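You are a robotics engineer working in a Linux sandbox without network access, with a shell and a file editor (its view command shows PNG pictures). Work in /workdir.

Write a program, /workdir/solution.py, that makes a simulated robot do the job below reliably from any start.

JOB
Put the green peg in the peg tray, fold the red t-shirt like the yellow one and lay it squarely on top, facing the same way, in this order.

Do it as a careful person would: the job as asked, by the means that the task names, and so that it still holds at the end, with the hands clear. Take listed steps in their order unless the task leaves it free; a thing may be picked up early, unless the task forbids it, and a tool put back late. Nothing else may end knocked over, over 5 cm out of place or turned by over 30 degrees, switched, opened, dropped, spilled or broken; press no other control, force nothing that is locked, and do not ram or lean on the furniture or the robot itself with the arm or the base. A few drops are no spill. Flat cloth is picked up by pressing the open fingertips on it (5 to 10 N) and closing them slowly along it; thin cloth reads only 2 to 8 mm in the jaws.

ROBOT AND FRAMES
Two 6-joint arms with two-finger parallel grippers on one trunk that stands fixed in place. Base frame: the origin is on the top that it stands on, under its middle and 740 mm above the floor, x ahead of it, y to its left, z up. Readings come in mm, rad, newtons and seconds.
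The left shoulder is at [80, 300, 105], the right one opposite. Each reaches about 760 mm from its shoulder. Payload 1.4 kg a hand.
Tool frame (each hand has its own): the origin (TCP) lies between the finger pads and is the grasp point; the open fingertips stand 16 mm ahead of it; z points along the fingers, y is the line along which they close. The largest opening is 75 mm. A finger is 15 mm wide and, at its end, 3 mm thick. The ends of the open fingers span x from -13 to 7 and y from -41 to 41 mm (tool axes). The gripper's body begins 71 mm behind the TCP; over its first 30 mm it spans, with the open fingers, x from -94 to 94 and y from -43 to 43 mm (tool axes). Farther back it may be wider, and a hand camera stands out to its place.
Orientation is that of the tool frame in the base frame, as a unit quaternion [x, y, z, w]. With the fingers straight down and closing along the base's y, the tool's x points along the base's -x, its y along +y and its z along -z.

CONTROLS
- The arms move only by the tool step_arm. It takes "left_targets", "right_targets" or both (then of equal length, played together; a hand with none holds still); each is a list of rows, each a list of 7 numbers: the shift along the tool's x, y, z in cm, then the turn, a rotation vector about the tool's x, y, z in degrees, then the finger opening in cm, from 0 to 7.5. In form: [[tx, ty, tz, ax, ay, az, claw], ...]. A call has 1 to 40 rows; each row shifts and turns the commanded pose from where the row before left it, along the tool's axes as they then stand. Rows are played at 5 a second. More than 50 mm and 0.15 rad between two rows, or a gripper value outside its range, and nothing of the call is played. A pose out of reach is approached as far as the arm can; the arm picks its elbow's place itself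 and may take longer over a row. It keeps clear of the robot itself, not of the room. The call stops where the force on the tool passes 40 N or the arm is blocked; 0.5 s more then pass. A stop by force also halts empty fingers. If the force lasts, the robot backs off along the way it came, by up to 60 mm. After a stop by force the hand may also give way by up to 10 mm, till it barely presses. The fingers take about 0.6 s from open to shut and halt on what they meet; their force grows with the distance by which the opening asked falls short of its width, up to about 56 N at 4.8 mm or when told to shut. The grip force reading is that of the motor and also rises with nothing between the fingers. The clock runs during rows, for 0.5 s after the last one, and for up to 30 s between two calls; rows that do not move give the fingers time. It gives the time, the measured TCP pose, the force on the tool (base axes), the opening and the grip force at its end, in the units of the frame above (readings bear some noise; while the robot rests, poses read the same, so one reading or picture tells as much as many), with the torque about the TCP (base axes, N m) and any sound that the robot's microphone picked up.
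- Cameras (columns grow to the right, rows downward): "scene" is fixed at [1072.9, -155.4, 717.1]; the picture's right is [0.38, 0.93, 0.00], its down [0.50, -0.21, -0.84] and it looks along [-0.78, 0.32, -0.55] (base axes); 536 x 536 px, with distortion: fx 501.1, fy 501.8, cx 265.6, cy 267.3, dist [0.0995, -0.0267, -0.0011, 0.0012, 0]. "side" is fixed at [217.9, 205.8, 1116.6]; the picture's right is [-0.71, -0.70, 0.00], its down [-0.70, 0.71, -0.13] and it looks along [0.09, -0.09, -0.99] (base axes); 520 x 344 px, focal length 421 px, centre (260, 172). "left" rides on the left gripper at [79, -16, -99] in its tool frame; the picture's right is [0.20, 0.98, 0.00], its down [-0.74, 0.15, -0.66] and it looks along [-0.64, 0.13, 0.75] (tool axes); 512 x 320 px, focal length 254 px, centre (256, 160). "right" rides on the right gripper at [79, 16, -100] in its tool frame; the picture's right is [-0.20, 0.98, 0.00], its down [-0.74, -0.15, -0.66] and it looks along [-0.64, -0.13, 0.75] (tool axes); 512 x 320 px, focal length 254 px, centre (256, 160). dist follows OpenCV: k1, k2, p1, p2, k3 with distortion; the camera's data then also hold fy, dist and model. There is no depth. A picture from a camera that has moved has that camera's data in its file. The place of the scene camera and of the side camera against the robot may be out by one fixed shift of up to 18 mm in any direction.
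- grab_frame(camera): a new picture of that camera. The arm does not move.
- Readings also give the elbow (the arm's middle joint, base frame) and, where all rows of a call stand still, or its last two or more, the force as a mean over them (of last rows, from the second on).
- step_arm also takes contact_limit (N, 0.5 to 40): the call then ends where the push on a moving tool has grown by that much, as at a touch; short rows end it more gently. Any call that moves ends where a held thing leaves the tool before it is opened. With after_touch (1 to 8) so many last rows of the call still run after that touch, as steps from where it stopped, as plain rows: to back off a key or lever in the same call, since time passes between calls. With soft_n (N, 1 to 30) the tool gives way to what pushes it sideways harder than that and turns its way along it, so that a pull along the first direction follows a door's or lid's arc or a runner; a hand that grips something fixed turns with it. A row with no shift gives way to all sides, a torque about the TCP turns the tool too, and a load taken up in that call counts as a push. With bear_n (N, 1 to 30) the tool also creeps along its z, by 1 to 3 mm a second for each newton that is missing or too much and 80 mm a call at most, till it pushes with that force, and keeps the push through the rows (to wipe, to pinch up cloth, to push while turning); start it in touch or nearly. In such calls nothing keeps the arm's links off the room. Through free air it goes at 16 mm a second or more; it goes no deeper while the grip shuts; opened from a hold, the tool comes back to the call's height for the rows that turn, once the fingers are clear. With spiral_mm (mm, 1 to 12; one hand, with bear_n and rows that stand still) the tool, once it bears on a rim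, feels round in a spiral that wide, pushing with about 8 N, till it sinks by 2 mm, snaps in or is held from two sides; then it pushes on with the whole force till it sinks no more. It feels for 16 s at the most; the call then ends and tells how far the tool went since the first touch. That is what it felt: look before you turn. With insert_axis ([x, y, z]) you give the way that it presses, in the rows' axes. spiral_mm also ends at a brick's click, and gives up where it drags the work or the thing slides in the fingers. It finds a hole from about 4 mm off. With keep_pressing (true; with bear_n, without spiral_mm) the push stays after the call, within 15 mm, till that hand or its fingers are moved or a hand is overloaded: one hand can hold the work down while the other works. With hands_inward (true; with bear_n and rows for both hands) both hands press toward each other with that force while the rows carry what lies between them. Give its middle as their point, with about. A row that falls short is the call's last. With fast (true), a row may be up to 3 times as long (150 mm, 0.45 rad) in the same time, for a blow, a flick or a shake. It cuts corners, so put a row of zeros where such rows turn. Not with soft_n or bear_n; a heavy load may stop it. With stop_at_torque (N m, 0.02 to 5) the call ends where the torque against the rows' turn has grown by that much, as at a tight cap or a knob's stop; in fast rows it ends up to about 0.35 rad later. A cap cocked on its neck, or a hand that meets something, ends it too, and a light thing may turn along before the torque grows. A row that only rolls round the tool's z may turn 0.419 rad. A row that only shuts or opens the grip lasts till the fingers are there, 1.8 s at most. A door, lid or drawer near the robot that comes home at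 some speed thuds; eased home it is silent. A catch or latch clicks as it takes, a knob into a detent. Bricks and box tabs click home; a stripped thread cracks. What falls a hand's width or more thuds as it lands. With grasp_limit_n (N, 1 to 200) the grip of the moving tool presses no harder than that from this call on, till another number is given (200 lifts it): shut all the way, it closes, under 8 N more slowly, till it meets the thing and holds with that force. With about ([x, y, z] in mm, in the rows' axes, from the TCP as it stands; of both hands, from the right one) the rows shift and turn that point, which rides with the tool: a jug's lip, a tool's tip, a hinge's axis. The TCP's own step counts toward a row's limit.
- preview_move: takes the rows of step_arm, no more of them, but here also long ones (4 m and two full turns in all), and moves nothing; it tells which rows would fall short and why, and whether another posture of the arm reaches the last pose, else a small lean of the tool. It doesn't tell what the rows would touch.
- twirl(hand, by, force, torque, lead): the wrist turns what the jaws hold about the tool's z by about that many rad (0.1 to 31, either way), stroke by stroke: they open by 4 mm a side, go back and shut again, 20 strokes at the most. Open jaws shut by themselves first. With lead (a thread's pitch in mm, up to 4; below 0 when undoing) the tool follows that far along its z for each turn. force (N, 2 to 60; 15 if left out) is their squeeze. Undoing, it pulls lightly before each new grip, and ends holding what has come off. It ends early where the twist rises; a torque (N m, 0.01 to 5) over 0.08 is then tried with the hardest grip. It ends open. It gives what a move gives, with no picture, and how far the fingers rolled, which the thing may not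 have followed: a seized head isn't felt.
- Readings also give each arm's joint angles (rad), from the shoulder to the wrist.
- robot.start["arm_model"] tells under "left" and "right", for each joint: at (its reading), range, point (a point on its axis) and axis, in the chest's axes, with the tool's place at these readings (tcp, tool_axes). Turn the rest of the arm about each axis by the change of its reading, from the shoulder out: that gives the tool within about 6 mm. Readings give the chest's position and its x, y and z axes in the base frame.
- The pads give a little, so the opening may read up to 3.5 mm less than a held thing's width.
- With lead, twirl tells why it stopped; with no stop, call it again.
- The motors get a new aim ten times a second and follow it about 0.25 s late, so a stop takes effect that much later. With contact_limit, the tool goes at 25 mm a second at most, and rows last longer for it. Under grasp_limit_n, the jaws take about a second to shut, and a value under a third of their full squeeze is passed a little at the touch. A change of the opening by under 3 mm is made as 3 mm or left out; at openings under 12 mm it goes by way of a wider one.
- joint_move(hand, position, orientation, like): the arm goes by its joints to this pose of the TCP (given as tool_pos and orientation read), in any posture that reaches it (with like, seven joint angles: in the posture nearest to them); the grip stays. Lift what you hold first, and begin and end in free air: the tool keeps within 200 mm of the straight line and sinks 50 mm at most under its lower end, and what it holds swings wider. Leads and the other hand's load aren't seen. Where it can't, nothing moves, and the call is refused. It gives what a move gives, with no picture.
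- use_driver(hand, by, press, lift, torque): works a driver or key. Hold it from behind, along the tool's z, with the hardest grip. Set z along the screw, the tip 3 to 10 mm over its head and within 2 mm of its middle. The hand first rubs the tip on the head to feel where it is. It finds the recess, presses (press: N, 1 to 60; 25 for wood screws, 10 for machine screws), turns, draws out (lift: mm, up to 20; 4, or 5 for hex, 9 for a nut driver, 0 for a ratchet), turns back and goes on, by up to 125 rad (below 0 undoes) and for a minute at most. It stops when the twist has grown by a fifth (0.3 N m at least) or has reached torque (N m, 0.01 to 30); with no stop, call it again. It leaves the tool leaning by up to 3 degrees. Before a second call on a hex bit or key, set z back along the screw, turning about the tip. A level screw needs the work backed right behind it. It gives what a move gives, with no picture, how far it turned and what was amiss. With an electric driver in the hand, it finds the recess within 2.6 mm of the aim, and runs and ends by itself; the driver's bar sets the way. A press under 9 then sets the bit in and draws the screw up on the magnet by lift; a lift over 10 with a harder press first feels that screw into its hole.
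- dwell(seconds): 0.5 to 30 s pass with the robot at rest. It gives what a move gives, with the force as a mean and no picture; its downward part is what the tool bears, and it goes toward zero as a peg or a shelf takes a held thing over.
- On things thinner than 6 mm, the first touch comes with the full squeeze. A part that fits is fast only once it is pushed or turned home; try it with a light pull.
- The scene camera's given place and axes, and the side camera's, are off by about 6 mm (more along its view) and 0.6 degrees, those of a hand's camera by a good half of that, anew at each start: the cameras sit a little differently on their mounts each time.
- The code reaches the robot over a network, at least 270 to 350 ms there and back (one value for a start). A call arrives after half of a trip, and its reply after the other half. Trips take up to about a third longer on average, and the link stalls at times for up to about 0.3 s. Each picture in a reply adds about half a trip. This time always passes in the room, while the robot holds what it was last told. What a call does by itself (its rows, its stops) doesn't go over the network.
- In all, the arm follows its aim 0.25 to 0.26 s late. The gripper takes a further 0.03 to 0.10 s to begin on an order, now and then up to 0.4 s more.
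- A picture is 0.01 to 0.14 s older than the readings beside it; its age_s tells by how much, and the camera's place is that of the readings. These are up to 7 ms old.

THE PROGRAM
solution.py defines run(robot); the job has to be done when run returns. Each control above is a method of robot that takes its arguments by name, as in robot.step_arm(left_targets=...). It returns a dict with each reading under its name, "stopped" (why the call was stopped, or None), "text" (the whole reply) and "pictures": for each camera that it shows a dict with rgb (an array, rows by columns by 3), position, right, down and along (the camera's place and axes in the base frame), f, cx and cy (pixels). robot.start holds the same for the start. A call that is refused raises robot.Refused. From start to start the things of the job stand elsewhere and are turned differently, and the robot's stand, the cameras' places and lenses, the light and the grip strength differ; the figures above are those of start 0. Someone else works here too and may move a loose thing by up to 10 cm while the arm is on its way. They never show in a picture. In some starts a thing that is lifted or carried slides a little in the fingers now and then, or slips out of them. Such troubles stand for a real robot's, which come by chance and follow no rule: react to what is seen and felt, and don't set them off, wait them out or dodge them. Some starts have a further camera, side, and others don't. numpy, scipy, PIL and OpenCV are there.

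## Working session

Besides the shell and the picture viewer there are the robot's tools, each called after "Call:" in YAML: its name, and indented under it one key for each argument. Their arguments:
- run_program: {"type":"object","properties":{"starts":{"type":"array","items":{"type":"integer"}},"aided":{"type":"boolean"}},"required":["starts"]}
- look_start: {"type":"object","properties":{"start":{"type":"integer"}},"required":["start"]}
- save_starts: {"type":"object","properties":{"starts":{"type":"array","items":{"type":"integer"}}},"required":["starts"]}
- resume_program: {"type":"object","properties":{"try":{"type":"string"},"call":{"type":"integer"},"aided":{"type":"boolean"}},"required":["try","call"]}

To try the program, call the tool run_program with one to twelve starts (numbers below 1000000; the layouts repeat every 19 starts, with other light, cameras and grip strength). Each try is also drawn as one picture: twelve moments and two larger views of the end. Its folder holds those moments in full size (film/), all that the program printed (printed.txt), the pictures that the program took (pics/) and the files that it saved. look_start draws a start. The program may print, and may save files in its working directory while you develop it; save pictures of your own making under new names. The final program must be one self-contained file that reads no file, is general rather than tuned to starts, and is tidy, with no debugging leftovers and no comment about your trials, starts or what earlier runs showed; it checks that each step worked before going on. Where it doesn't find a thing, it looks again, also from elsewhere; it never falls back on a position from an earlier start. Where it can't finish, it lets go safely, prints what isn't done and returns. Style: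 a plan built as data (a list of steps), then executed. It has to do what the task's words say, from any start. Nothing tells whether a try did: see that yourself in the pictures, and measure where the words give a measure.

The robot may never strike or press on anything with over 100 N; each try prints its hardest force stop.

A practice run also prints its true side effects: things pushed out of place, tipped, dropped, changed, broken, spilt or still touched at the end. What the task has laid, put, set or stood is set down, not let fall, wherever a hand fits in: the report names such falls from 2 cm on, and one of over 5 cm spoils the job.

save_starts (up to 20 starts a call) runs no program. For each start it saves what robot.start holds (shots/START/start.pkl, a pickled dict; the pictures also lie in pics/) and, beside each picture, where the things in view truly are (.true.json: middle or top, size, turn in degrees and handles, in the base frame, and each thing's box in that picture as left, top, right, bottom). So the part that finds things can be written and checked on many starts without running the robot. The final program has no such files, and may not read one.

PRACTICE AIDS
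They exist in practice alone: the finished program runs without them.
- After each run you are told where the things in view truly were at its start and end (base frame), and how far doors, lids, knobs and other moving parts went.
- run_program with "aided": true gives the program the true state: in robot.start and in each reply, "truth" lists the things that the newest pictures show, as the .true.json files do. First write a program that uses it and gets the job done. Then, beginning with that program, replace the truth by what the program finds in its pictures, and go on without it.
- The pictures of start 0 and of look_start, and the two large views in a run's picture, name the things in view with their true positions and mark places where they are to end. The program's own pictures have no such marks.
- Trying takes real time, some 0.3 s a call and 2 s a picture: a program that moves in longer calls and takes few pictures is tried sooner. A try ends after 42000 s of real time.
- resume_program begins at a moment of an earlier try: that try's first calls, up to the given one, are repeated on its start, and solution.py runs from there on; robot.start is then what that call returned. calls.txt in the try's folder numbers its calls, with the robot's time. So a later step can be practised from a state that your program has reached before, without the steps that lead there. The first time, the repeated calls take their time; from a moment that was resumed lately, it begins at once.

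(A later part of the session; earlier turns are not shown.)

```bash
cd /workdir; cat src/1_kin.py src/2_arms.py
```

```text
"""Put the green peg in its tray, then fold the red t-shirt and lay it on the pile.

Lengths are in mm.  All places are in the table's frame: the base frame turned so that ALONG runs
along the table's front edge, toward the pile, and INWARD away from that edge.  A hand's place is
that of its fingertips.
"""
import contextlib
import itertools
import math
import re
from collections import namedtuple

import cv2
import numpy as np
from scipy import ndimage
from scipy.spatial.transform import Rotation

# ---------------------------------------------------------------------------------- geometry

ALONG, INWARD, UP = np.eye(3)
FLAT = np.array([1.0, 1.0, 0.0])


def at(x, y, z=0.0):
    return np.array([x, y, z], float)


def length(vector):
    return float(np.linalg.norm(vector))


def unit(vector):
    return vector / max(length(vector), 1e-9)


def toward(angle):
    return at(math.cos(angle), math.sin(angle))


def bearing(vector):
    return math.atan2(vector[1], vector[0])


def left_of(vector):
    return at(-vector[1], vector[0])


def turned(angle):
    return np.column_stack([toward(angle), left_of(toward(angle)), UP])


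def wrapped(angle, period=2 * math.pi):
    return (angle + period / 2) % period - period / 2


# -------------------------------------------------------------------------------- kinematics

HANDS = ("left", "right")
MOUNT_ANGLE = math.pi / 4
TO_TABLE = turned(-MOUNT_ANGLE)
FOOT = {"left": TO_TABLE @ at(60, 300), "right": TO_TABLE @ at(60, -300)}
POLE = unit(TO_TABLE @ at(-0.28, 0, 1))
TIP = at(-3, 0, 16)
SHOULDER_OUT, SHOULDER_UP, UPPER_ARM, FOREARM, FOREARM_BEND = 20.0, 105.0, 264.0, 252.2, 0.2402
WRIST, HAND, CRANK = 74.0, 166.3 + TIP[2], 44.0 + TIP[0]
LOW = np.array([-2.5 - MOUNT_ANGLE, -1.53, 0.30, -1.535, -1.535, -2.059])
HIGH = np.array([2.5 - MOUNT_ANGLE, 2.05, 3.05, 1.535, 1.535, 2.059])
SPARE = np.array([0.1, 0.1, 0.1, 0.1, 0.1, 0.06])
PARKED = {"left": np.array([0.55, -0.55, 1.9, 1.0, 0, 0]), "right": np.array([-1.45, -0.45, 1.8, 1.0, 0, 0])}
OVER_FLOOR = {"left": np.array([-1.7, 0.98, 0.75, 1.05, 0.7, 1.8]), "right": np.array([-0.9, 0.35, 1.35, 1.35, 0, 0])}

# Balls that cover a hand (tool axes) and, after them, the links behind it.
HAND_BALLS = np.array([[79, 0, -99], [30, 0, -120], [-44, 0, -105], [-70, 0, -88], [-20, 0, -45], [-44, 0, -166]]) - TIP
RADII = np.array([24, 18, 50, 40, 28, 45, 40, 48, 40, 42, 45, 55, 45.0])


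def chain(hand, joints):
    """Fingertip places, tool axes and covering balls for rows of (pan, shoulder, elbow, pitch, yaw, roll)."""
    pan, lift, bend, pitch, yaw, roll = np.atleast_2d(joints).T[:, :, None]
    out, side = np.cos(pan) * ALONG + np.sin(pan) * INWARD, np.cos(pan) * INWARD - np.sin(pan) * ALONG

    def ray(angle):
        return np.sin(angle) * out + np.cos(angle) * UP

    shoulder = FOOT[hand] + SHOULDER_UP * UP + SHOULDER_OUT * out
    elbow = shoulder + UPPER_ARM * ray(lift)
    wrist = elbow + FOREARM * ray(lift + bend - FOREARM_BEND)
    link, belly = ray(lift + bend + pitch), ray(lift + bend + pitch + math.pi / 2)
    knuckle = wrist + WRIST * link
    z, flank = np.cos(yaw) * link + np.sin(yaw) * side, np.cos(yaw) * side - np.sin(yaw) * link
    x, y = np.cos(roll) * belly + np.sin(roll) * flank, np.cos(roll) * flank - np.sin(roll) * belly
    tips, axes = knuckle + HAND * z + CRANK * x, np.stack([x, y, z], 2)
    links = [knuckle - 55 * belly, wrist, wrist - 35 * belly, (2 * wrist + elbow) / 3, (wrist + 2 * elbow) / 3,
             elbow, (elbow + shoulder) / 2]
    balls = np.concatenate([tips[:, None] + np.einsum("nij,kj->nki", axes, HAND_BALLS), np.stack(links, 1)], 1)
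    return tips, axes, balls


def pose_of(hand, joints):
    tips, axes, _ = chain(hand, joints)
    return tips[0], axes[0]


def reach_with(hand, tip, wrists):
    """Joints that bring the fingertips to tip with each row of (slope, yaw, roll), and the spans they need."""
    slope, yaw, roll = wrists.T
    ahead = WRIST + HAND * np.cos(yaw) - CRANK * np.sin(roll) * np.sin(yaw)
    aside = HAND * np.sin(yaw) + CRANK * np.sin(roll) * np.cos(yaw)
    offset = (tip - FOOT[hand]) * FLAT
    swing = np.arcsin(np.clip(aside / max(length(offset), 1.0), -0.99, 0.99))
    out = length(offset) * np.cos(swing) - SHOULDER_OUT - ahead * np.sin(slope) - CRANK * np.cos(roll) * np.cos(slope)
    up = tip[2] - SHOULDER_UP - ahead * np.cos(slope) + CRANK * np.cos(roll) * np.sin(slope)
    span = np.hypot(out, up)
    cosine = np.clip((span ** 2 - UPPER_ARM ** 2 - FOREARM ** 2) / (2 * UPPER_ARM * FOREARM), -0.999, 0.9999)
    bend = np.arccos(cosine) + FOREARM_BEND
    lift = np.arctan2(out, up) - np.arctan2(FOREARM * np.sqrt(1 - cosine ** 2), UPPER_ARM + FOREARM * cosine)
    return np.stack([bearing(offset) - swing, lift, bend, slope - lift - bend, yaw, roll], 1), span


def joints_for(hand, tip, axes):
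    x, _, z = axes.T
    out = unit((tip - HAND * z - CRANK * x - FOOT[hand]) * FLAT)
    slope = wrapped(math.atan2(z @ out, z[2]) - 2.5) + 2.5
    belly = math.cos(slope) * out - math.sin(slope) * UP
    yaw = math.asin(np.clip(z @ left_of(out), -1, 1))
    roll = math.atan2(x @ np.cross(z, belly), x @ belly)
    return reach_with(hand, tip, np.array([[slope, yaw, roll]]))[0][0]


# A hand's goal: where its fingertips go, and wishes (line in the tool, its direction, weight) for its attitude.
Goal = namedtuple("Goal", "tip wishes")
CLOSING, FINGERS = np.eye(3)[1:]


def gripping(tip, closing, pointing=-UP):
    """The goal with the fingers pointing that way and both fingertips level on the line of closing."""
    return Goal(tip, [(CLOSING, closing, at(4, 4, 30)), (FINGERS, unit(pointing), 2.0)])


def excess(values, softness):
    """The values' positive parts, with the kink at zero rounded off."""
    return softness * np.logaddexp(0, values / softness)


class Planner:
    """Finds postures that meet the hands' goals, clear of the robot itself and of the boxes on the table.

    Postures hold the joints' true angles: their readings plus the arm's offsets.
    """

    def __init__(self):
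        self.boxes, self.offsets = [], {hand: np.zeros(6) for hand in HANDS}

    def strain(self, hand, goal, wrists):
        """How far each candidate wrist misses the wishes, the joint ranges and the room it needs; and its balls."""
        joints, span = reach_with(hand, goal.tip, wrists)
        readings = joints - self.offsets[hand]
        axes, balls = chain(hand, joints)[1], chain(hand, readings)[2]
        terms = [weight * (axes @ line - direction) for line, direction, weight in goal.wishes]
        terms.append(0.6 * excess(span - 499, 1.2)[:, None])
        terms.append(60 * excess(np.maximum(LOW + SPARE - readings, readings - HIGH + SPARE), 0.008))
        girth = np.interp(balls[:, :, 2], (130, 190), (78, 62))
        overlaps = [RADII + 5 - balls[:, :, 2], RADII + girth - np.linalg.norm(np.cross(balls, POLE), axis=2)]
        for other, foot in FOOT.items():
            count = 6 if other == hand else 9
            overlaps.append(RADII[:count] + 82 - np.linalg.norm((balls[:, :count] - foot) * FLAT, axis=2))
        for box in self.boxes:
            local = (balls[:, :9] - box.centre * FLAT) @ turned(box.angle)
            outside = np.abs(local) - at(*np.divide(box.size, 2), box.centre[2])
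            overlaps.append(RADII[:9] + 5 - np.linalg.norm(np.maximum(0, outside), axis=2))
        return np.concatenate(terms + [0.3 * excess(overlap, 1.2) for overlap in overlaps], 1), balls

    def solve(self, goals, start, idle=None, keep=0.25):
        """The posture near start that best meets the hands' goals, and its remaining strain."""
        first = np.concatenate([[start[hand][1:4].sum(), *start[hand][4:]] for hand in goals])
        count = len(first)
        resting = [chain(hand, joints - self.offsets[hand])[2] for hand, joints in (idle or {}).items()]

        def residuals(wrists):
            terms, bodies = [keep * (wrists - first)], list(resting)
            for index, (hand, goal) in enumerate(goals.items()):
                term, balls = self.strain(hand, goal, wrists[:, 3 * index:3 * index + 3])
                terms.append(term)
                bodies.append(balls)
            if len(bodies) == 2:
                gaps = np.linalg.norm(bodies[0][:, :, None] - bodies[1][:, None], axis=3) - RADII[:, None] - RADII
                terms.append(0.15 * excess(34 - gaps, 2.0).reshape(len(wrists), -1))
            return np.concatenate(terms, 1)

        wrists, probes = first, np.vstack([np.zeros(count), 1e-5 * np.eye(count)])
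        for _ in range(40):
            rows = residuals(wrists + probes)
            slopes = (rows[1:] - rows[0]) / 1e-5
            steps = [np.linalg.solve(slopes @ slopes.T + damping * np.eye(count), slopes @ rows[0]) for damping in (0.3, 10, 300)]
            trials = np.array([wrists] + [wrists - part * step * min(1, 0.3 / (np.abs(step).max() + 1e-9))
                                          for step in steps for part in (1, 0.4, 0.1)])
            costs = (residuals(trials) ** 2).sum(1)
            wrists = trials[costs.argmin()]
            if costs.min() > costs[0] - 1e-3:
                break
        posture = {hand: reach_with(hand, goal.tip, wrists[None, 3 * index:3 * index + 3])[0][0]
                   for index, (hand, goal) in enumerate(goals.items())}
        return posture, float((residuals(wrists[None])[0, count:] ** 2).sum())

    def solve_afresh(self, hand, goal):
        """One arm's best joints for a goal, from whichever way round the wrist gets there."""
        slope = 2.9 - max(0.0, goal.tip[2] - 100) / 250
        seeds = reach_with(hand, goal.tip, np.array([[slope, 0, roll] for roll in (-1.4, 0, 1.4)]))[0]
        return min((self.solve({hand: goal}, {hand: seed}, keep=0.02) for seed in seeds), key=lambda found: found[1])[0][hand]


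# ------------------------------------------------------------------------------------ motion

FRICTION = np.radians([0.45, 0.8, 0.9, 2.2, 2.0, 1.3])
SAG = np.radians([0, 0.3, -0.2, 0.6, 0, 0])
STIFFNESS = 1000.0 * np.array([80, 80, 80, 10, 10, 10])
FULL_STEP, FULL_TURN, MOST_ROWS, WATCHED_ROWS = 46.0, 0.14, 40, 14
CLEAR_HEIGHT, DEEPEST_AIM, HOLDING = 115.0, 60.0, 0.7

# A stretch of motion: postures to pass, the finger opening at its end, and the longest step of a row.
Leg = namedtuple("Leg", "postures opening step rows", defaults=(FULL_STEP, 1))


class Setback(Exception):
    """A step did not go as planned; the scene has to be looked at again."""


class Unseen(Setback):
    """A thing does not show in the pictures; it has to be looked for from other places."""


class Stuck(Setback):
    """Another go at the step would not help."""


def pressing(posture, force):
    """The aim at which the soft joints make the fingertips bear straight down with force, or less at a long reach."""
    aims = {}
    for hand, joints in posture.items():
        heights = chain(hand, joints + np.vstack([np.zeros(6), 1e-4 * np.eye(6)]))[0][:, 2]
        levers = (heights[1:] - heights[0]) / 1e-4
        give = levers / STIFFNESS
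        aims[hand] = joints - give * min(force, DEEPEST_AIM / (give @ levers))
    return aims


def paced(aims, leg):
    """Poses along the joint aims, for each hand, spaced evenly and no farther apart than the leg allows."""
    knots = np.arange(len(aims))
    fine = np.linspace(0, knots[-1], 16 * knots[-1] + 1)

    def between(hand, places):
        joints = np.array([aim[hand] for aim in aims])
        return chain(hand, np.stack([np.interp(places, knots, column) for column in joints.T], 1))[:2]

    effort = np.full(len(fine) - 1, 1e-6)
    for hand in aims[0]:
        tips, axes = between(hand, fine)
        turns = np.arccos(np.clip((np.einsum("nij,nij->n", axes[1:], axes[:-1]) - 1) / 2, -1, 1))
        shifts = np.linalg.norm(np.diff(tips, axis=0), axis=1)
        effort = np.maximum(effort, np.maximum(shifts / leg.step, turns / (FULL_TURN * max(1, leg.step / FULL_STEP))))
    total = np.concatenate([[0], np.cumsum(effort)])
    marks = np.linspace(0, total[-1], max(math.ceil(total[-1]), leg.rows) + 1)[1:]
    return {hand: list(zip(*between(hand, np.interp(marks, total, fine)))) for hand in aims[0]}


def rejoining(pose, step):
    """Two steps that lead from a pose to one of a path."""
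    turn = Rotation.from_matrix(pose[1].T @ step[1]).as_rotvec()
    return [(pose[0] + part * (step[0] - pose[0]), pose[1] @ Rotation.from_rotvec(part * turn).as_matrix(), step[2])
            for part in (1 / 3, 2 / 3)]


class Arms(Planner):
    """Plays the arms' moves, aiming each joint ahead by what its friction holds back and its reading is off."""

    def __init__(self, robot):
        super().__init__()
        self.robot, self.reading, self.astray = robot, robot.start, set()
        self.aim = {hand: self.read_pose(hand) for hand in HANDS}
        self.claw = {hand: min(75.0, self.opening(hand)) for hand in HANDS}
        self.lead = {hand: np.array([FRICTION - SAG, -FRICTION - SAG]) for hand in HANDS}

    def read_pose(self, hand):
        axes = TO_TABLE @ Rotation.from_quat(self.reading[hand + "_orientation"]).as_matrix()
        return TO_TABLE @ self.reading[hand + "_tool_pos"] + axes @ TIP, axes

    def pose(self, hand):
        return pose_of(hand, self.posture([hand])[hand])

    def opening(self, hand):
        return self.reading[hand + "_opening"]

    def posture(self, hands=HANDS):
        return {hand: joints_for(hand, *self.read_pose(hand)) + self.offsets[hand] for hand in hands}

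    def true_up(self, hand, twist):
        """Put it down to the wrist's joints that the hand truly stands turned by twist, a rotation vector."""
        axes = chain(hand, self.posture([hand])[hand] + np.vstack([np.zeros(6), 1e-4 * np.eye(6)[3:]]))[1]
        spins = Rotation.from_matrix(axes[1:] @ axes[0].T).as_rotvec() / 1e-4
        change = np.concatenate([np.zeros(3), np.linalg.solve(spins.T, twist)])
        self.offsets[hand] += change
        self.lead[hand] -= change

    def through(self, posture, stations, idle=None):
        """The postures that meet each station's goals in turn, from posture on, and their mean strain."""
        if idle is None:
            idle = self.posture([hand for hand in HANDS if hand not in posture])
        postures, total = [], 0.0
        for goals in stations:
            posture, cost = self.solve(goals, posture, idle)
            postures.append(posture)
            total += cost
        return postures, total / len(stations)

    def shifted(self, posture, shift):
        """The posture with the fingertips moved by shift (one for all, or one a hand) in the same attitude."""
        goals = {}
        for hand, joints in posture.items():
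            tip, axes = pose_of(hand, joints)
            goals[hand] = Goal(tip + (shift[hand] if isinstance(shift, dict) else shift),
                               [(CLOSING, axes[:, 1], at(8, 8, 30)), (FINGERS, axes[:, 2], 4.0)])
        return self.through(posture, [goals])[0][0]

    def raised(self, posture, height=CLEAR_HEIGHT):
        return self.shifted(posture, {hand: UP * max(0.0, height - pose_of(hand, joints)[0][2])
                                      for hand, joints in posture.items()})

    def travel(self, posture, opening):
        """Go to posture from above, over everything on the table."""
        way = [self.raised(self.posture(posture)), self.raised(posture), self.shifted(posture, 12 * UP)]
        self.move([Leg(way[:1], None), Leg(way[1:], opening), Leg([posture], opening, 12)], learn=True)

    def at_work(self):
        """The posture of the arms that are not parked."""
        return {hand: joints for hand, joints in self.posture().items() if np.abs(joints - PARKED[hand]).max() > 0.15}

    def park(self):
        if self.at_work():
            self.move([Leg([self.raised(self.posture()), PARKED], None)])

    def move(self, legs, learn=False, **options):
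        """Play the legs.  With learn, they end in free air: note how far the joints trail their aims there.

        After a call that broke off, that tells where the aim has got to instead.
        """
        hands = list(legs[0].postures[0])
        posture = self.posture(hands)
        aims = [{hand: joints_for(hand, *self.aim[hand]) for hand in hands}]
        lead = {hand: aims[0][hand] - posture[hand] for hand in hands}
        run_up = {hand: np.zeros(6) for hand in hands}
        claw, paths = dict(self.claw), {hand: [] for hand in hands}
        for leg in legs:
            aims = aims[-1:]
            for following in leg.postures:
                for hand in hands:
                    change = following[hand] - posture[hand]
                    run_up[hand] = change + np.where(change * run_up[hand] >= 0, run_up[hand], 0)
                    lead[hand] = np.select([change > 0.002, change < -0.002], self.lead[hand], lead[hand])
                posture = following
                aims.append({hand: np.clip(posture[hand] + lead[hand], LOW + 0.01, HIGH - 0.01) for hand in hands})
            for hand, poses in paced(aims, leg).items():
                openings = np.linspace(claw[hand], claw[hand] if leg.opening is None else leg.opening, len(poses) + 1)
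                paths[hand] += [(*pose, opening) for pose, opening in zip(poses, openings[1:])]
                claw[hand] = openings[-1]
        self.play(paths, fast=any(leg.step > FULL_STEP for leg in legs), **options)
        for hand, joints in self.posture(hands if learn else []).items():
            if hand in self.astray:
                self.aim[hand], self.astray = pose_of(hand, joints + lead[hand]), self.astray - {hand}
                continue
            for known, moved in zip(self.lead[hand], (run_up[hand] > 0.03, run_up[hand] < -0.03)):
                known[moved] += 0.6 * np.clip(aims[-1][hand] - joints - known, -FRICTION, FRICTION)[moved]

    def rows(self, hand, path):
        rows = []
        for tip, axes, opening in path:
            last_tip, last_axes = self.aim[hand]
            shift = last_axes.T @ (tip - axes @ TIP - last_tip) + TIP
            turn = Rotation.from_matrix(last_axes.T @ axes).as_rotvec(degrees=True)
            rows.append([*(shift / 10).tolist(), *turn.tolist(), float(opening) / 10])
            self.aim[hand], self.claw[hand] = (tip, axes), opening
        return rows

    def play(self, paths, most=MOST_ROWS, **options):
        """Play each hand's poses in calls of at most so many rows; a thing that only shifts in the fingers does not end them."""
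        while any(paths.values()):
            count = max(map(len, paths.values()))
            done = math.ceil(count / math.ceil(count / most))
            rows = {hand + "_targets": self.rows(hand, path[:done]) for hand, path in paths.items()}
            try:
                self.reading = self.robot.step_arm(**rows, **options)
            except self.robot.Refused as refusal:
                self.reading = dict(self.robot.dwell(seconds=0.5), stopped=str(refusal))
            stopped = self.reading["stopped"]
            if stopped or "out of reach" in self.reading["text"]:
                halted = set(HANDS if stopped else paths)
                self.aim.update({hand: self.read_pose(hand) for hand in halted})
                shifted = re.search(r"row (\d+).*left the tool", stopped or "")
                if not shifted or min(map(self.opening, paths)) < HOLDING:
                    self.astray |= halted
                    raise Setback(stopped or "a pose was out of reach")
                done = int(shifted[1]) - 1
            paths = {hand: path[done:] for hand, path in paths.items()}
            if stopped:
                paths = {hand: rejoining(self.aim[hand], path[0]) + path for hand, path in paths.items()}
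```

```bash
cd /workdir; cat src/3_see.py
```

```text
# ------------------------------------------------------------------------------------ vision

CELL, GRID_CORNER, GRID_SHAPE = 2.0, at(-230, -500), (390, 620)

# Colours as (least hue, greatest hue, least saturation), measured against the bare table.
HUES = {"red": (-35, 25, 0.27), "brown": (22, 62, 0.17), "yellow": (58, 100, 0.21), "green": (100, 178, 0.13),
        "blue": (190, 280, 0.17)}
TRAY_COLOURS = ("brown", "blue", "green")
COLLAR, NECKLINE = 57.0, 40.0

# A rectangular thing: the middle of its top, the bearing of its length, and (length, width).
Box = namedtuple("Box", "centre angle size")


def cell_of(point):
    return np.round((point - GRID_CORNER)[..., :2] / CELL).astype(int)


def place_of(cells):
    return GRID_CORNER + CELL * np.asarray(cells, float) @ np.eye(2, 3)


GRID = place_of(np.dstack(np.indices(GRID_SHAPE)[::-1]))


def window(field, point, half):
    """The part of a map that lies within half cells of point; zero beyond the map."""
    column, row = cell_of(point)
    return cv2.warpAffine(field, np.float32([[1, 0, half - column], [0, 1, half - row]]), (2 * half + 1,) * 2)


class View:
    """A picture, with what is needed to lay it out as a map of the table."""

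    def __init__(self, camera, picture, arms, white=np.array([0.06, 0.16, 5.0]), shift=0.0):
        self.picture = picture
        self.position = TO_TABLE @ picture["position"] + shift
        self.axes = TO_TABLE @ np.column_stack([picture[name] for name in ("right", "down", "along")])
        if camera in HANDS:
            (read_tip, read_axes), (tip, axes) = arms.read_pose(camera), arms.pose(camera)
            self.position, self.axes = tip + axes @ read_axes.T @ (self.position - read_tip), axes @ read_axes.T @ self.axes
        logs = np.log(cv2.GaussianBlur(np.float32(picture["rgb"]), (0, 0), 0.7) + 4)
        self.tones = np.dstack([logs[..., 0] - logs[..., 1], logs[..., 1] - logs[..., 2], logs.mean(2)])
        self.clear = self.unhidden(camera, arms)
        self.white = self.table_tone(white)

    def pixels(self, points):
        x, y, depth = np.moveaxis((points - self.position) @ self.axes, -1, 0)
        x, y = x / np.maximum(depth, 1), y / np.maximum(depth, 1)
        if "dist" in self.picture:
            k1, k2, p1, p2, k3 = self.picture["dist"]
            square = np.minimum(x * x + y * y, 1.5)
            gain = 1 + square * (k1 + square * (k2 + square * k3))
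            x, y = (x * gain + 2 * p1 * x * y + p2 * (square + 2 * x * x),
                    y * gain + 2 * p2 * x * y + p1 * (square + 2 * y * y))
        focal = self.picture["f"]
        pixels = np.stack([self.picture["cx"] + focal * x, self.picture["cy"] + self.picture.get("fy", focal) * y], -1)
        return np.where(depth[..., None] > 1, np.clip(pixels - 0.5, -5000, 5000), -5000).astype(np.float32)

    def rays(self, pixels):
        """The lines of sight through pixels, the lens's distortion aside."""
        rays = (pixels - (self.picture["cx"], self.picture["cy"])) / self.picture["f"] @ self.axes[:, :2].T + self.axes[:, 2]
        return rays / np.linalg.norm(rays, axis=-1, keepdims=True)

    def unhidden(self, camera, arms):
        """Which pixels the robot itself does not cover."""
        clear = np.ones(self.tones.shape[:2], np.uint8)
        balls = [(height * POLE, 45 if height < 40 else 16) for height in range(20, 900, 20)]
        for hand, joints in arms.posture().items():
            tip, axes = arms.pose(hand)
            if hand == camera:
                gap = arms.opening(hand) / 2
                solids = [[(x, side * y, z) for z, xs, ys in ((3, (-13, 13), (gap - 3, gap + 7)),
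                                                              (-40, (-20, 22), (gap - 3, gap + 22)),
                                                              (-75, (-20, 22), (gap - 3, gap + 27)))
                           for x in xs for y in ys] for side in (-1, 1)]
                solids.append([(x, y, z) for x in (-60, 14) for y in (-52, 52) for z in (-70, -95)])
                for solid in solids:
                    cv2.fillConvexPoly(clear, cv2.convexHull(np.int32(self.pixels(tip + solid @ axes.T))), 0)
            else:
                balls += list(zip(chain(hand, joints)[2][0], RADII))
                balls += [(tip + axes @ at(0, side * arms.opening(hand) / 2, -20), 20) for side in (-1, 1)]
            balls += [(FOOT[hand] + height * UP, 55) for height in (30, 100, 170)]
        rays = self.rays(np.dstack(np.indices(clear.shape)[::-1, 1::3, 1::3]))
        centres, radii = (np.array(column) for column in zip(*balls))
        tangents = np.sqrt(np.maximum(1, ((centres - self.position) ** 2).sum(1) - (radii + 12) ** 2))
        free = np.uint8((rays @ (centres - self.position).T < tangents).all(2))
        return clear * cv2.resize(free, clear.shape[::-1], interpolation=cv2.INTER_NEAREST)

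    def twist(self):
        """The small turn of the camera that sets the room's straight edges square to the table; zero if few show."""
        gray = cv2.resize(cv2.cvtColor(self.picture["rgb"], cv2.COLOR_RGB2GRAY), None, None, 2, 2, cv2.INTER_CUBIC)
        lines = cv2.createLineSegmentDetector().detect(cv2.createCLAHE(4, (6, 4)).apply(cv2.GaussianBlur(gray, (0, 0), 1.5)))[0]
        ends = np.reshape([] if lines is None else lines, (-1, 2, 2)) / 2 + 0.25
        columns, rows = np.int32(ends.mean(1) - 0.5).T
        spans = np.linalg.norm(ends[:, 0] - ends[:, 1], axis=1) * self.clear[rows, columns]
        rays, spans, twist = self.rays(ends[spans > 22]), spans[spans > 22], np.zeros(3)
        planes = np.cross(rays[:, 0], rays[:, 1])
        planes /= np.linalg.norm(planes, axis=1, keepdims=True)
        for slack in np.geomspace(0.12, 0.015, 25):
            normals = planes @ Rotation.from_rotvec(twist).as_matrix().T
            runs = np.eye(3)[np.abs(normals[:, :2]).argmin(1)]
            errors, slopes = (normals * runs).sum(1), np.cross(normals, runs)
            weighted = slopes.T * (spans / 50) ** 1.5 / (1 + (errors / slack) ** 2) ** 2
            twist -= np.linalg.solve(weighted @ slopes + 0.01 * np.eye(3), weighted @ errors + 0.01 * twist)
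        return twist * ((np.abs(errors) < 0.015).sum() > 10 + 0.5 * len(errors))

    def sample(self, height):
        """The tones on the level plane at height, and where they are known."""
        pixels = self.pixels(GRID + height * UP)
        return cv2.remap(self.tones, pixels, None, cv2.INTER_LINEAR), cv2.remap(self.clear, pixels, None, cv2.INTER_NEAREST)

    def table_tone(self, usual):
        """The tone of the bare table, or the usual one where too little of it shows."""
        tones, known = self.sample(0)
        pale = tones[(known > 0) & (np.abs(tones[..., 0]) < 0.25) & (np.abs(tones[..., 1] - 0.12) < 0.32)
                     & (np.abs(GRID[..., 1] + 80) < 250)]
        return np.median(pale[pale[:, 2] >= np.median(pale[:, 2])], 0) if len(pale) > 400 else usual

    def map(self, colours, height):
        """Evidence for the colours on the plane at height: 1 where seen, -1 where not, 0 where unknown."""
        tones, known = self.sample(height)
        a, b, _ = np.moveaxis(tones - self.white, -1, 0)
        hue, saturation = (np.degrees(np.arctan2(b, a)) + 60) % 360 - 60, np.hypot(a, b)
        strength = np.max([saturation / least * ((hue > low) & (hue < high))
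                           for low, high, least in map(HUES.get, colours)], 0)
        return np.float32(np.clip(4 * (strength - 1), -1, 1) * known)

    def collar(self, near, up, reach):
        """How far aside from a point the middle of the collar's round seams lies, and how clearly they show (0 to 1)."""
        angles, steps, depths = np.linspace(-1.3, 1.3, 60), np.arange(-reach, reach + 1, CELL), np.arange(-14, 15, CELL)
        arc = np.outer(-np.cos(angles), up) + np.outer(np.sin(angles), left_of(up))
        centres = (near + depths[:, None, None] * up + steps[:, None] * left_of(up)).reshape(-1, 3)
        distance = length(near - self.position)
        light = cv2.GaussianBlur(self.tones[..., 2], (0, 0), 0.7 * self.picture["f"] / distance)
        red = np.float32(self.clear * (self.tones[..., 0] - self.white[0] > HUES["red"][2]))

        def ring(image, radius):
            values = cv2.remap(image, self.pixels(centres[:, None] + radius * arc), None, cv2.INTER_LINEAR)
            return ndimage.uniform_filter1d(values, 5, axis=1)

        def seam(radius):
            flanks = np.array([[ring(light, radius + give + side) - ring(light, radius + give) for give in (-2, 0, 2)]
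                               for side in (-5, 5)])
            darker = (flanks.min(0) - 0.3 * np.ptp(flanks, axis=0)).max(0)
            return (np.clip(darker / 0.05, -0.3, 1) * ring(red, radius + 6)).mean(1)

        scores = 0.6 * seam(COLLAR) + 0.4 * seam(NECKLINE) if distance < 500 else seam(COLLAR)
        scores = ndimage.gaussian_filter(scores.reshape(len(depths), -1), 0.7).ravel()
        best = (scores - 0.1 * ((centres - near) ** 2).sum(1) / reach ** 2).argmax()
        return left_of(up) * ((centres[best] - near) @ left_of(up)), float(scores[best])

    def front_edge(self):
        """How far inward the table's front edge lies: where the bare top ends."""
        tones, known = self.sample(0)
        a, b, light = np.moveaxis(tones - self.white, -1, 0)
        bare = known * np.where((np.hypot(a, b) < 0.1) & (light > -0.45), 1.0, -1.0)
        rise = np.cumsum(bare[:, np.abs(GRID[0, :, 0] - 300) < 450].sum(1))
        sharpness = rise[20:] - 2 * rise[10:-10] + rise[:-20]
        return GRID[10 + sharpness[:GRID_SHAPE[0] // 3].argmax(), 0, 1] + CELL / 2


def agreement(field, pattern):
    """How well pattern agrees with field (-1 to 1), for each shift from the middle of field."""
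    pattern = np.float32(pattern)
    overlap = cv2.matchTemplate(np.abs(field), np.abs(pattern), cv2.TM_CCORR)
    return cv2.matchTemplate(field, pattern, cv2.TM_CCORR) / (overlap + 0.05 * np.abs(pattern).sum() + 1e-6)


def peak(scores, slack):
    """The shift with the best score, and that score; shifts beyond slack count for less."""
    shifts = CELL * (np.dstack(np.indices(scores.shape)[::-1]) - len(scores) // 2)
    best = np.unravel_index((scores - 0.02 * (shifts ** 2).sum(2) / slack ** 2).argmax(), scores.shape)
    return at(*shifts[best]), float(scores[best])


def fit_shape(field, corners, centre, angles, reach, slack=60.0, margin=12.0):
    """Where near centre, and at which of the angles, a polygon best matches a map; and how well."""
    half = int((np.linalg.norm(corners, axis=1).max() + margin) / CELL) + 2
    part, best = window(field, centre, half + int(reach / CELL)), None
    for angle in angles:
        inside = np.zeros((2 * half + 1,) * 2, np.uint8)
        cv2.fillPoly(inside, [np.int32(16 * (corners @ turned(angle)[:2, :2].T / CELL + half))], 1, shift=4)
        within = inside * np.where(ndimage.distance_transform_edt(inside) * CELL <= margin, 1.0, 0.15)
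        around = (inside - 1.0) * (ndimage.distance_transform_edt(1 - inside) * CELL <= margin)
        shift, score = peak((agreement(part, within) + agreement(part, around)) / 2, slack)
        if best is None or score > best[2]:
            best = (place_of(cell_of(centre)) + shift + centre[2] * UP, angle, score)
    return best


def corners_of(size):
    return np.array([[1, 1], [-1, 1], [-1, -1], [1, -1]]) * np.divide(size, 2)


def blobs(field, least_area):
    """The outlines of the patches in a map, largest first; hidden cells count as the nearest known ones."""
    gap, nearest = ndimage.distance_transform_edt(field == 0, return_indices=True)
    mask = np.uint8((field[tuple(nearest)] > 0) & (gap < 25))
    mask = cv2.morphologyEx(cv2.morphologyEx(mask, cv2.MORPH_CLOSE, np.ones((3, 3))), cv2.MORPH_OPEN, np.ones((3, 3)))
    contours = sorted(cv2.findContours(mask, cv2.RETR_EXTERNAL, cv2.CHAIN_APPROX_NONE)[0], key=cv2.contourArea, reverse=True)
    return [evenly(place_of(contour[:, 0])) for contour in contours if cv2.contourArea(contour) * CELL ** 2 >= least_area]


def evenly(outline):
    """The closed outline, smoothed, with one point to a millimetre; it runs clockwise."""
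    outline = ndimage.uniform_filter1d(outline, 3, axis=0, mode="wrap")
    arcs = np.concatenate([[0], np.cumsum(np.linalg.norm(outline - np.roll(outline, -1, 0), axis=1))])
    return np.column_stack([np.interp(np.arange(arcs[-1]), arcs[:-1], column, period=arcs[-1]) for column in outline.T])


def stretch(outline, point, start, end):
    """The part of an outline from start to end millimetres on from point, which count clockwise."""
    nearest = np.linalg.norm(outline - point, axis=1).argmin()
    return outline[(nearest + np.arange(start, end, np.sign(end - start))) % len(outline)]


def line_through(points):
    """A point on the line that most of the points lie on, and its direction from the first to the last."""
    dx, dy, x, y = cv2.fitLine(np.float32(points[:, :2]), cv2.DIST_L1, 0, 0.01, 0.01).ravel()
    return at(x, y), at(dx, dy) * np.sign(at(dx, dy) @ (points[-1] - points[0]) or 1)


def crossing(outline, point, direction):
    """Where the line from point in a direction last leaves an outline."""
    aside = np.abs((outline - point) @ left_of(direction))
    return point + direction * ((outline[aside < aside.min() + 3] - point) @ direction).max()


def box_round(outline, height=0.0):
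    centre, size, degrees = cv2.minAreaRect(np.float32(outline[:, :2]))
    angle = math.radians(degrees) + (math.pi / 2 if size[1] > size[0] else 0)
    return Box(at(*centre, height), wrapped(angle, math.pi), (max(size), min(size)))


def farthest(outline, direction):
    """The end of an outline in a direction."""
    extent = outline @ unit(direction)
    ends = outline[extent > extent.max() - 3]
    return ends[np.linalg.norm(ends - outline[extent.argmax()], axis=1) < 25].mean(0)


def inward_at(outline, point, radius=45):
    """The direction from a point on an outline into the shape."""
    near = stretch(outline, point, -radius, radius)
    return unit(6 * left_of(unit(near[0] - near[-1])) + near.mean(0) - point)
```

```bash
cd /workdir; cat src/4_work.py
```

```text
# ------------------------------------------------------------------------- looking and taking

HOVER, PRESS, LEFT_END = 42.0, 5.0, -170.0
LOOKOUTS = (-0.6, -1.4, -2.0)

# Where the fingers go down: their middle, the line along which they close, their opening, the step to a fuller hold,
# the least thickness that counts as one, how far the hand moves while they close, so that one finger can stay where
# it is, the way they should point, and the tool axes found for it.
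Pinch = namedtuple("Pinch", "point closing opening deeper least sweep pointing axes",
                   defaults=(0, np.zeros(3), 1.8, np.zeros(3), -UP, None))

# A place for each hand, with the turn since the pinch and the way the fingers point.  With a hinge, the hand may
# only swing about that line of the cloth.
Station = namedtuple("Station", "places turn pointing hinge", defaults=(0.0, -UP, None))


def attitude(closing, pointing):
    tilt = np.cross(-UP, unit(pointing))
    upright = np.column_stack([left_of(closing), closing, -UP])
    return Rotation.from_rotvec(unit(tilt) * math.asin(min(1.0, length(tilt)))).as_matrix() @ upright


def goal_at(station, hand, pinch, miss):
    turn = turned(station.turn)
    wishes = list(zip(np.eye(3), attitude(turn @ pinch.closing, station.pointing).T, (1, 1, 1.5)))
    if station.hinge is not None:
        wishes.append((station.hinge @ pinch.axes, turn @ station.hinge, 3))
    return Goal(station.places[hand] + miss, wishes)


class Bench:
    """The robot at its table: looks at it, and takes hold of things where the hand cameras see them.

    The overview is the picture of a fixed camera.  A hand's miss is what has to be added to a place in the overview
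    for that hand to get there.
    """

    def __init__(self, robot):
        self.robot, self.arms = robot, Arms(robot)
        self.whites = {camera: View(camera, picture, self.arms).white
                       for camera, picture in robot.start["pictures"].items()}
        self.fixed = [camera for camera in ("side", "scene") if camera in self.whites]
        self.offset, self.views, self.edge, self.doubted = np.zeros(3), [], None, set()
        self.misses = {hand: np.zeros(3) for hand in HANDS}
        self.pinches, self.deeper, self.posture, self.pending, self.taken = {}, {}, {}, [], None

    def grab(self, camera):
        picture = self.robot.grab_frame(camera=camera)["pictures"][camera]
        view = View(camera, picture, self.arms, self.whites[camera], self.offset * (camera == self.fixed[0]))
        self.whites[camera] = view.white
        return view

    def blindness(self, camera):
        """How much of the table's front part a fixed camera does not see, and a little more for a slanted view."""
        view = self.grab(camera)
        return 0.08 * view.axes[2, 2] - view.sample(0)[1][(np.abs(GRID - at(280, -205)) < (240, 145, 1)).all(2)].mean()

    def get_bearings(self):
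        """Tell from the floor's lines how the wrists truly stand, and choose the fixed camera for the overview."""
        self.arms.travel(OVER_FLOOR, 75)
        for hand in HANDS:
            self.arms.true_up(hand, self.grab(hand).twist())
        self.arms.park()
        self.fixed = sorted(self.fixed, key=self.blindness)

    def look(self, all_round=False):
        """Take a new overview with the arms out of the way; all round, other pictures fill in what it does not show."""
        arms, others = self.arms, []
        if not self.views:
            self.get_bearings()
        arms.park()
        for angle in LOOKOUTS if all_round else ():
            goal = gripping(FOOT["left"] + 270 * toward(angle) + 220 * UP, left_of(toward(angle)))
            arms.travel({"left": arms.solve_afresh("left", goal)}, 0)
            others.append(self.grab("left"))
        arms.park()
        self.views = [self.grab(camera) for camera in self.fixed[:1 + all_round]] + others
        self.edge = self.views[0].front_edge()

    def map(self, colours, height, views=None):
        """The map from the first of the views that sees each cell; without views, of what lies on the table."""
        field = np.zeros(GRID_SHAPE, np.float32)
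        for view in views or self.views:
            field = np.where(field == 0, view.map(colours, height), field)
        return np.where(GRID[..., 1] < self.edge - (35 if views else 0), np.float32(0 if views else -1), field)

    def footprint(self, colours, heights, views=None, gaps=1):
        """What the maps of all the heights show alike, with gaps of so many cells closed.

        That leaves out the flanks of a thing seen at a slant.
        """
        maps = np.array([self.map(colours, height, views) for height in heights])
        closed = ndimage.grey_closing(maps, (1, gaps, gaps))
        return np.where(closed > 0, closed, maps).min(0)

    def find_box(self, colours, heights, size):
        """The thing of these colours that has about this length and width."""
        for views in [self.views] + [[view] for view in self.views[1:]]:
            field = self.footprint(colours, heights, views, 7) * (GRID[..., :2] > (LEFT_END, self.edge)).all(2)
            for outline in blobs(field, 0.3 * size[0] * size[1]):
                box = box_round(outline, max(heights))
                if np.allclose(box.size, size, 0.12, 13):
                    angles = box.angle + np.radians(np.arange(-6, 7, 1.5))
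                    return Box(*fit_shape(field, corners_of(size), box.centre, angles, 16)[:2], size)
        raise Unseen("nothing %s of the right size is in view" % colours[0])

    def find_again(self, view, colours, box, slack=25.0):
        """The box as a hand camera sees it from close by."""
        centre, angle, score = fit_shape(self.map(colours, box.centre[2], [view]), corners_of(box.size), box.centre,
                                         box.angle + np.radians(np.arange(-12, 13, 2)), 50, slack)
        if score < 0.45:
            raise Unseen("the %s thing is not where it was" % colours[0])
        return Box(centre, angle, box.size)

    def cloth(self, *heights):
        outlines = blobs(self.footprint(["red"], heights or [3]), 8000)
        if not outlines:
            raise Unseen("the red t-shirt is not in view")
        return outlines[0]

    def displacement(self, seen, colour, height, point, known):
        """How far from its place in the overview a hand camera's map shows the colour around point.

        If the two do not match, the overview is taken anew; if they still do not, the known displacement stands.
        """
        half, reach, known = 70, 22, CELL * np.round(known * FLAT / CELL)
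        spread = cv2.getGaussianKernel(2 * half + 1, 50 / CELL)
        shift, score = peak(agreement(window(self.map([colour], height, self.views[:1]), point, half + reach),
                                      window(seen, point + known, half) * (spread @ spread.T)), 18.0)
        if score < 0.6 and colour not in self.doubted:
            self.doubted.add(colour)
            raise Setback("the %s t-shirt is not where it was" % colour)
        return known - shift * (score >= 0.6)

    def miss(self, hand, view, point, height):
        """The hand's miss at a point on the cloth.  A slanted view counts for little along its line of sight."""
        known, ray = self.misses[hand] * FLAT, point - view.position
        change = self.displacement(self.map(["red"], height, [view]), "red", height, point, known) - known
        doubt = 1 / (1 + (1.3 * ray[2] / length(ray * FLAT)) ** 4)
        return known + change - doubt * (change @ unit(ray * FLAT)) * unit(ray * FLAT)

    def stance(self, pinches, route=(), ways=(1, -1)):
        """The posture for the pinches, and the pinches with the hands the way round that also suits the route."""
        arms, options, best = self.arms, [], None
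        for hand, pinch in pinches.items():
            goals = [gripping(pinch.point, way * pinch.closing, pinch.pointing) for way in ways]
            options.append([(hand, goal, arms.solve_afresh(hand, goal)) for goal in goals])
        stations = [station for leg in route for station in leg.postures][1::2]
        for choice in itertools.product(*options):
            goals = {hand: goal for hand, goal, _ in choice}
            posture = arms.through({hand: joints for hand, _, joints in choice}, [goals])[0][0]
            (posture,), cost = arms.through(posture, [goals])
            chosen = {hand: pinch._replace(closing=goals[hand].wishes[0][1], axes=pose_of(hand, posture[hand])[1])
                      for hand, pinch in pinches.items()}
            cost = 3 * cost + 0.1 * sum(joints[5] ** 2 for joints in posture.values())
            if stations and (best is None or cost < best[0]):
                cost += 2 * arms.through(posture, [{hand: goal_at(one, hand, pinch, 0) for hand, pinch in chosen.items()}
                                                   for one in stations])[1]
            if best is None or cost < best[0]:
                best = cost, posture, chosen
        return best[1:]

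    def line_up(self, posture, height, aside=None):
        """Hover over the pinches, or aside from them, and find each hand's miss there.  Returns the hands' views."""
        arms, opening = self.arms, max(pinch.opening for pinch in self.pinches.values())
        arms.travel(arms.shifted(posture, {hand: self.misses[hand] + HOVER * UP + (aside or {}).get(hand, 0)
                                           for hand in posture}), opening)
        views = {hand: self.grab(hand) for hand in posture}
        self.misses.update({hand: self.miss(hand, view, self.pinches[hand].point, height) for hand, view in views.items()})
        return views

    def settle(self, posture, opening):
        """Bring the fingertips to just over the posture, correcting for where the joints come to rest."""
        arms = self.arms
        for height in (30, 20):
            arms.move([Leg([arms.shifted(posture, height * UP)], opening, 12)], learn=True)
            if all(length((arms.pose(hand)[0] - pose_of(hand, joints)[0]) * FLAT) < 3 for hand, joints in posture.items()):
                break

    def touch(self, posture, opening, force):
        """Set the fingertips down on the posture's places, bearing with force."""
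        arms = self.arms
        arms.travel(arms.shifted(posture, 45 * UP), opening)
        arms.move([Leg([arms.shifted(posture, 20 * UP)], None, 13), Leg([posture], None, 7),
                   Leg([pressing(posture, force)], None, 9)])

    def pinch(self, posture):
        """Press the open fingertips on the cloth and close them along it.  A slight hold is undone and taken deeper."""
        arms, opening = self.arms, max(pinch.opening for pinch in self.pinches.values())
        self.deeper, self.doubted = {hand: np.zeros(3) for hand in posture}, set()
        for goes_left in (2, 1, 0):
            spot = arms.shifted(posture, {hand: self.misses[hand] + self.deeper[hand] for hand in posture})
            closed = arms.shifted(spot, {hand: pinch.sweep for hand, pinch in self.pinches.items()})
            self.settle(spot, opening)
            arms.move([Leg([arms.shifted(spot, 8 * UP)], opening, 14), Leg([spot], opening, 9),
                       Leg([pressing(spot, PRESS)], opening, 16), Leg([pressing(arms.shifted(closed, -5 * UP), PRESS)], 0, rows=4)])
            slight = [hand for hand, pinch in self.pinches.items() if arms.opening(hand) < pinch.least]
            if not slight or not goes_left:
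                break
            arms.move([Leg([pressing(spot, PRESS)], opening, rows=4), Leg([arms.shifted(spot, 18 * UP)], opening, 16)])
            self.deeper.update({hand: self.deeper[hand] + self.pinches[hand].deeper for hand in slight})
        if min(map(arms.opening, self.pinches)) < HOLDING:
            raise Setback("the fingers caught no cloth")
        self.posture, self.taken = closed, arms.shifted(closed, 15 * UP)
        self.pending = [Leg([arms.shifted(closed, 10 * UP)], 0)]

    def take(self, pinches, route, height=3.0):
        """Pinch the cloth so that it can be led along the route."""
        posture, self.pinches = self.stance(pinches, route)
        self.line_up(posture, height)
        self.pinch(posture)

    def lead(self, route):
        """Take the hands along the route's stations."""
        legs, self.pending = self.pending, []
        for leg in route:
            stations = [{hand: goal_at(station, hand, pinch, self.misses[hand] + turned(station.turn) @ self.deeper[hand])
                         for hand, pinch in self.pinches.items()} for station in leg.postures]
            legs.append(leg._replace(postures=self.arms.through(self.posture, stations)[0]))
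            self.posture = legs[-1].postures[-1]
        self.arms.move(legs, most=WATCHED_ROWS)
        if route[-1].opening == 0 and min(map(self.arms.opening, self.pinches)) < HOLDING:
            raise Setback("the cloth slipped from the fingers")

    def release(self, last, opening, brush=np.zeros(3)):
        """Open the fingers at the last station, moving along brush, draw them back lengthwise and lift them away."""
        middle, self.taken = sum(last.places.values()) / len(last.places), None
        fingers = {hand: pose_of(hand, joints)[1][:, 2] for hand, joints in self.posture.items()}

        def moved(shift, back=0, apart=0):
            return last._replace(places={hand: place + shift - back * fingers[hand]
                                         + unit(place - middle) * max(0, apart - length(place - middle))
                                         for hand, place in last.places.items()})

        try:
            self.lead([Leg([moved(0.4 * brush + UP)], opening, rows=2), Leg([moved(brush + 12 * UP)], opening, 25),
                       Leg([moved(brush + 14 * UP, 45), moved(brush + 55 * UP, 55, 120)], opening)])
        except Setback:
            self.let_go()

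    def let_go(self):
        """Open the hands and lift them clear.  What they hold up in the air is first set down where it was taken."""
        arms, taken, self.taken = self.arms, self.taken, None
        tips = [arms.pose(hand)[0] for hand in taken or () if arms.opening(hand) > HOLDING]
        if any(tip[2] > 50 or tip[1] < self.edge + 30 for tip in tips):
            with contextlib.suppress(Setback):
                arms.travel(taken, None)
        posture = arms.at_work()
        if posture:
            arms.move([Leg([arms.shifted(posture, 2 * UP)], 40, rows=3), Leg([arms.raised(posture)], 40, 30)],
                      learn=True, grasp_limit_n=200)
```

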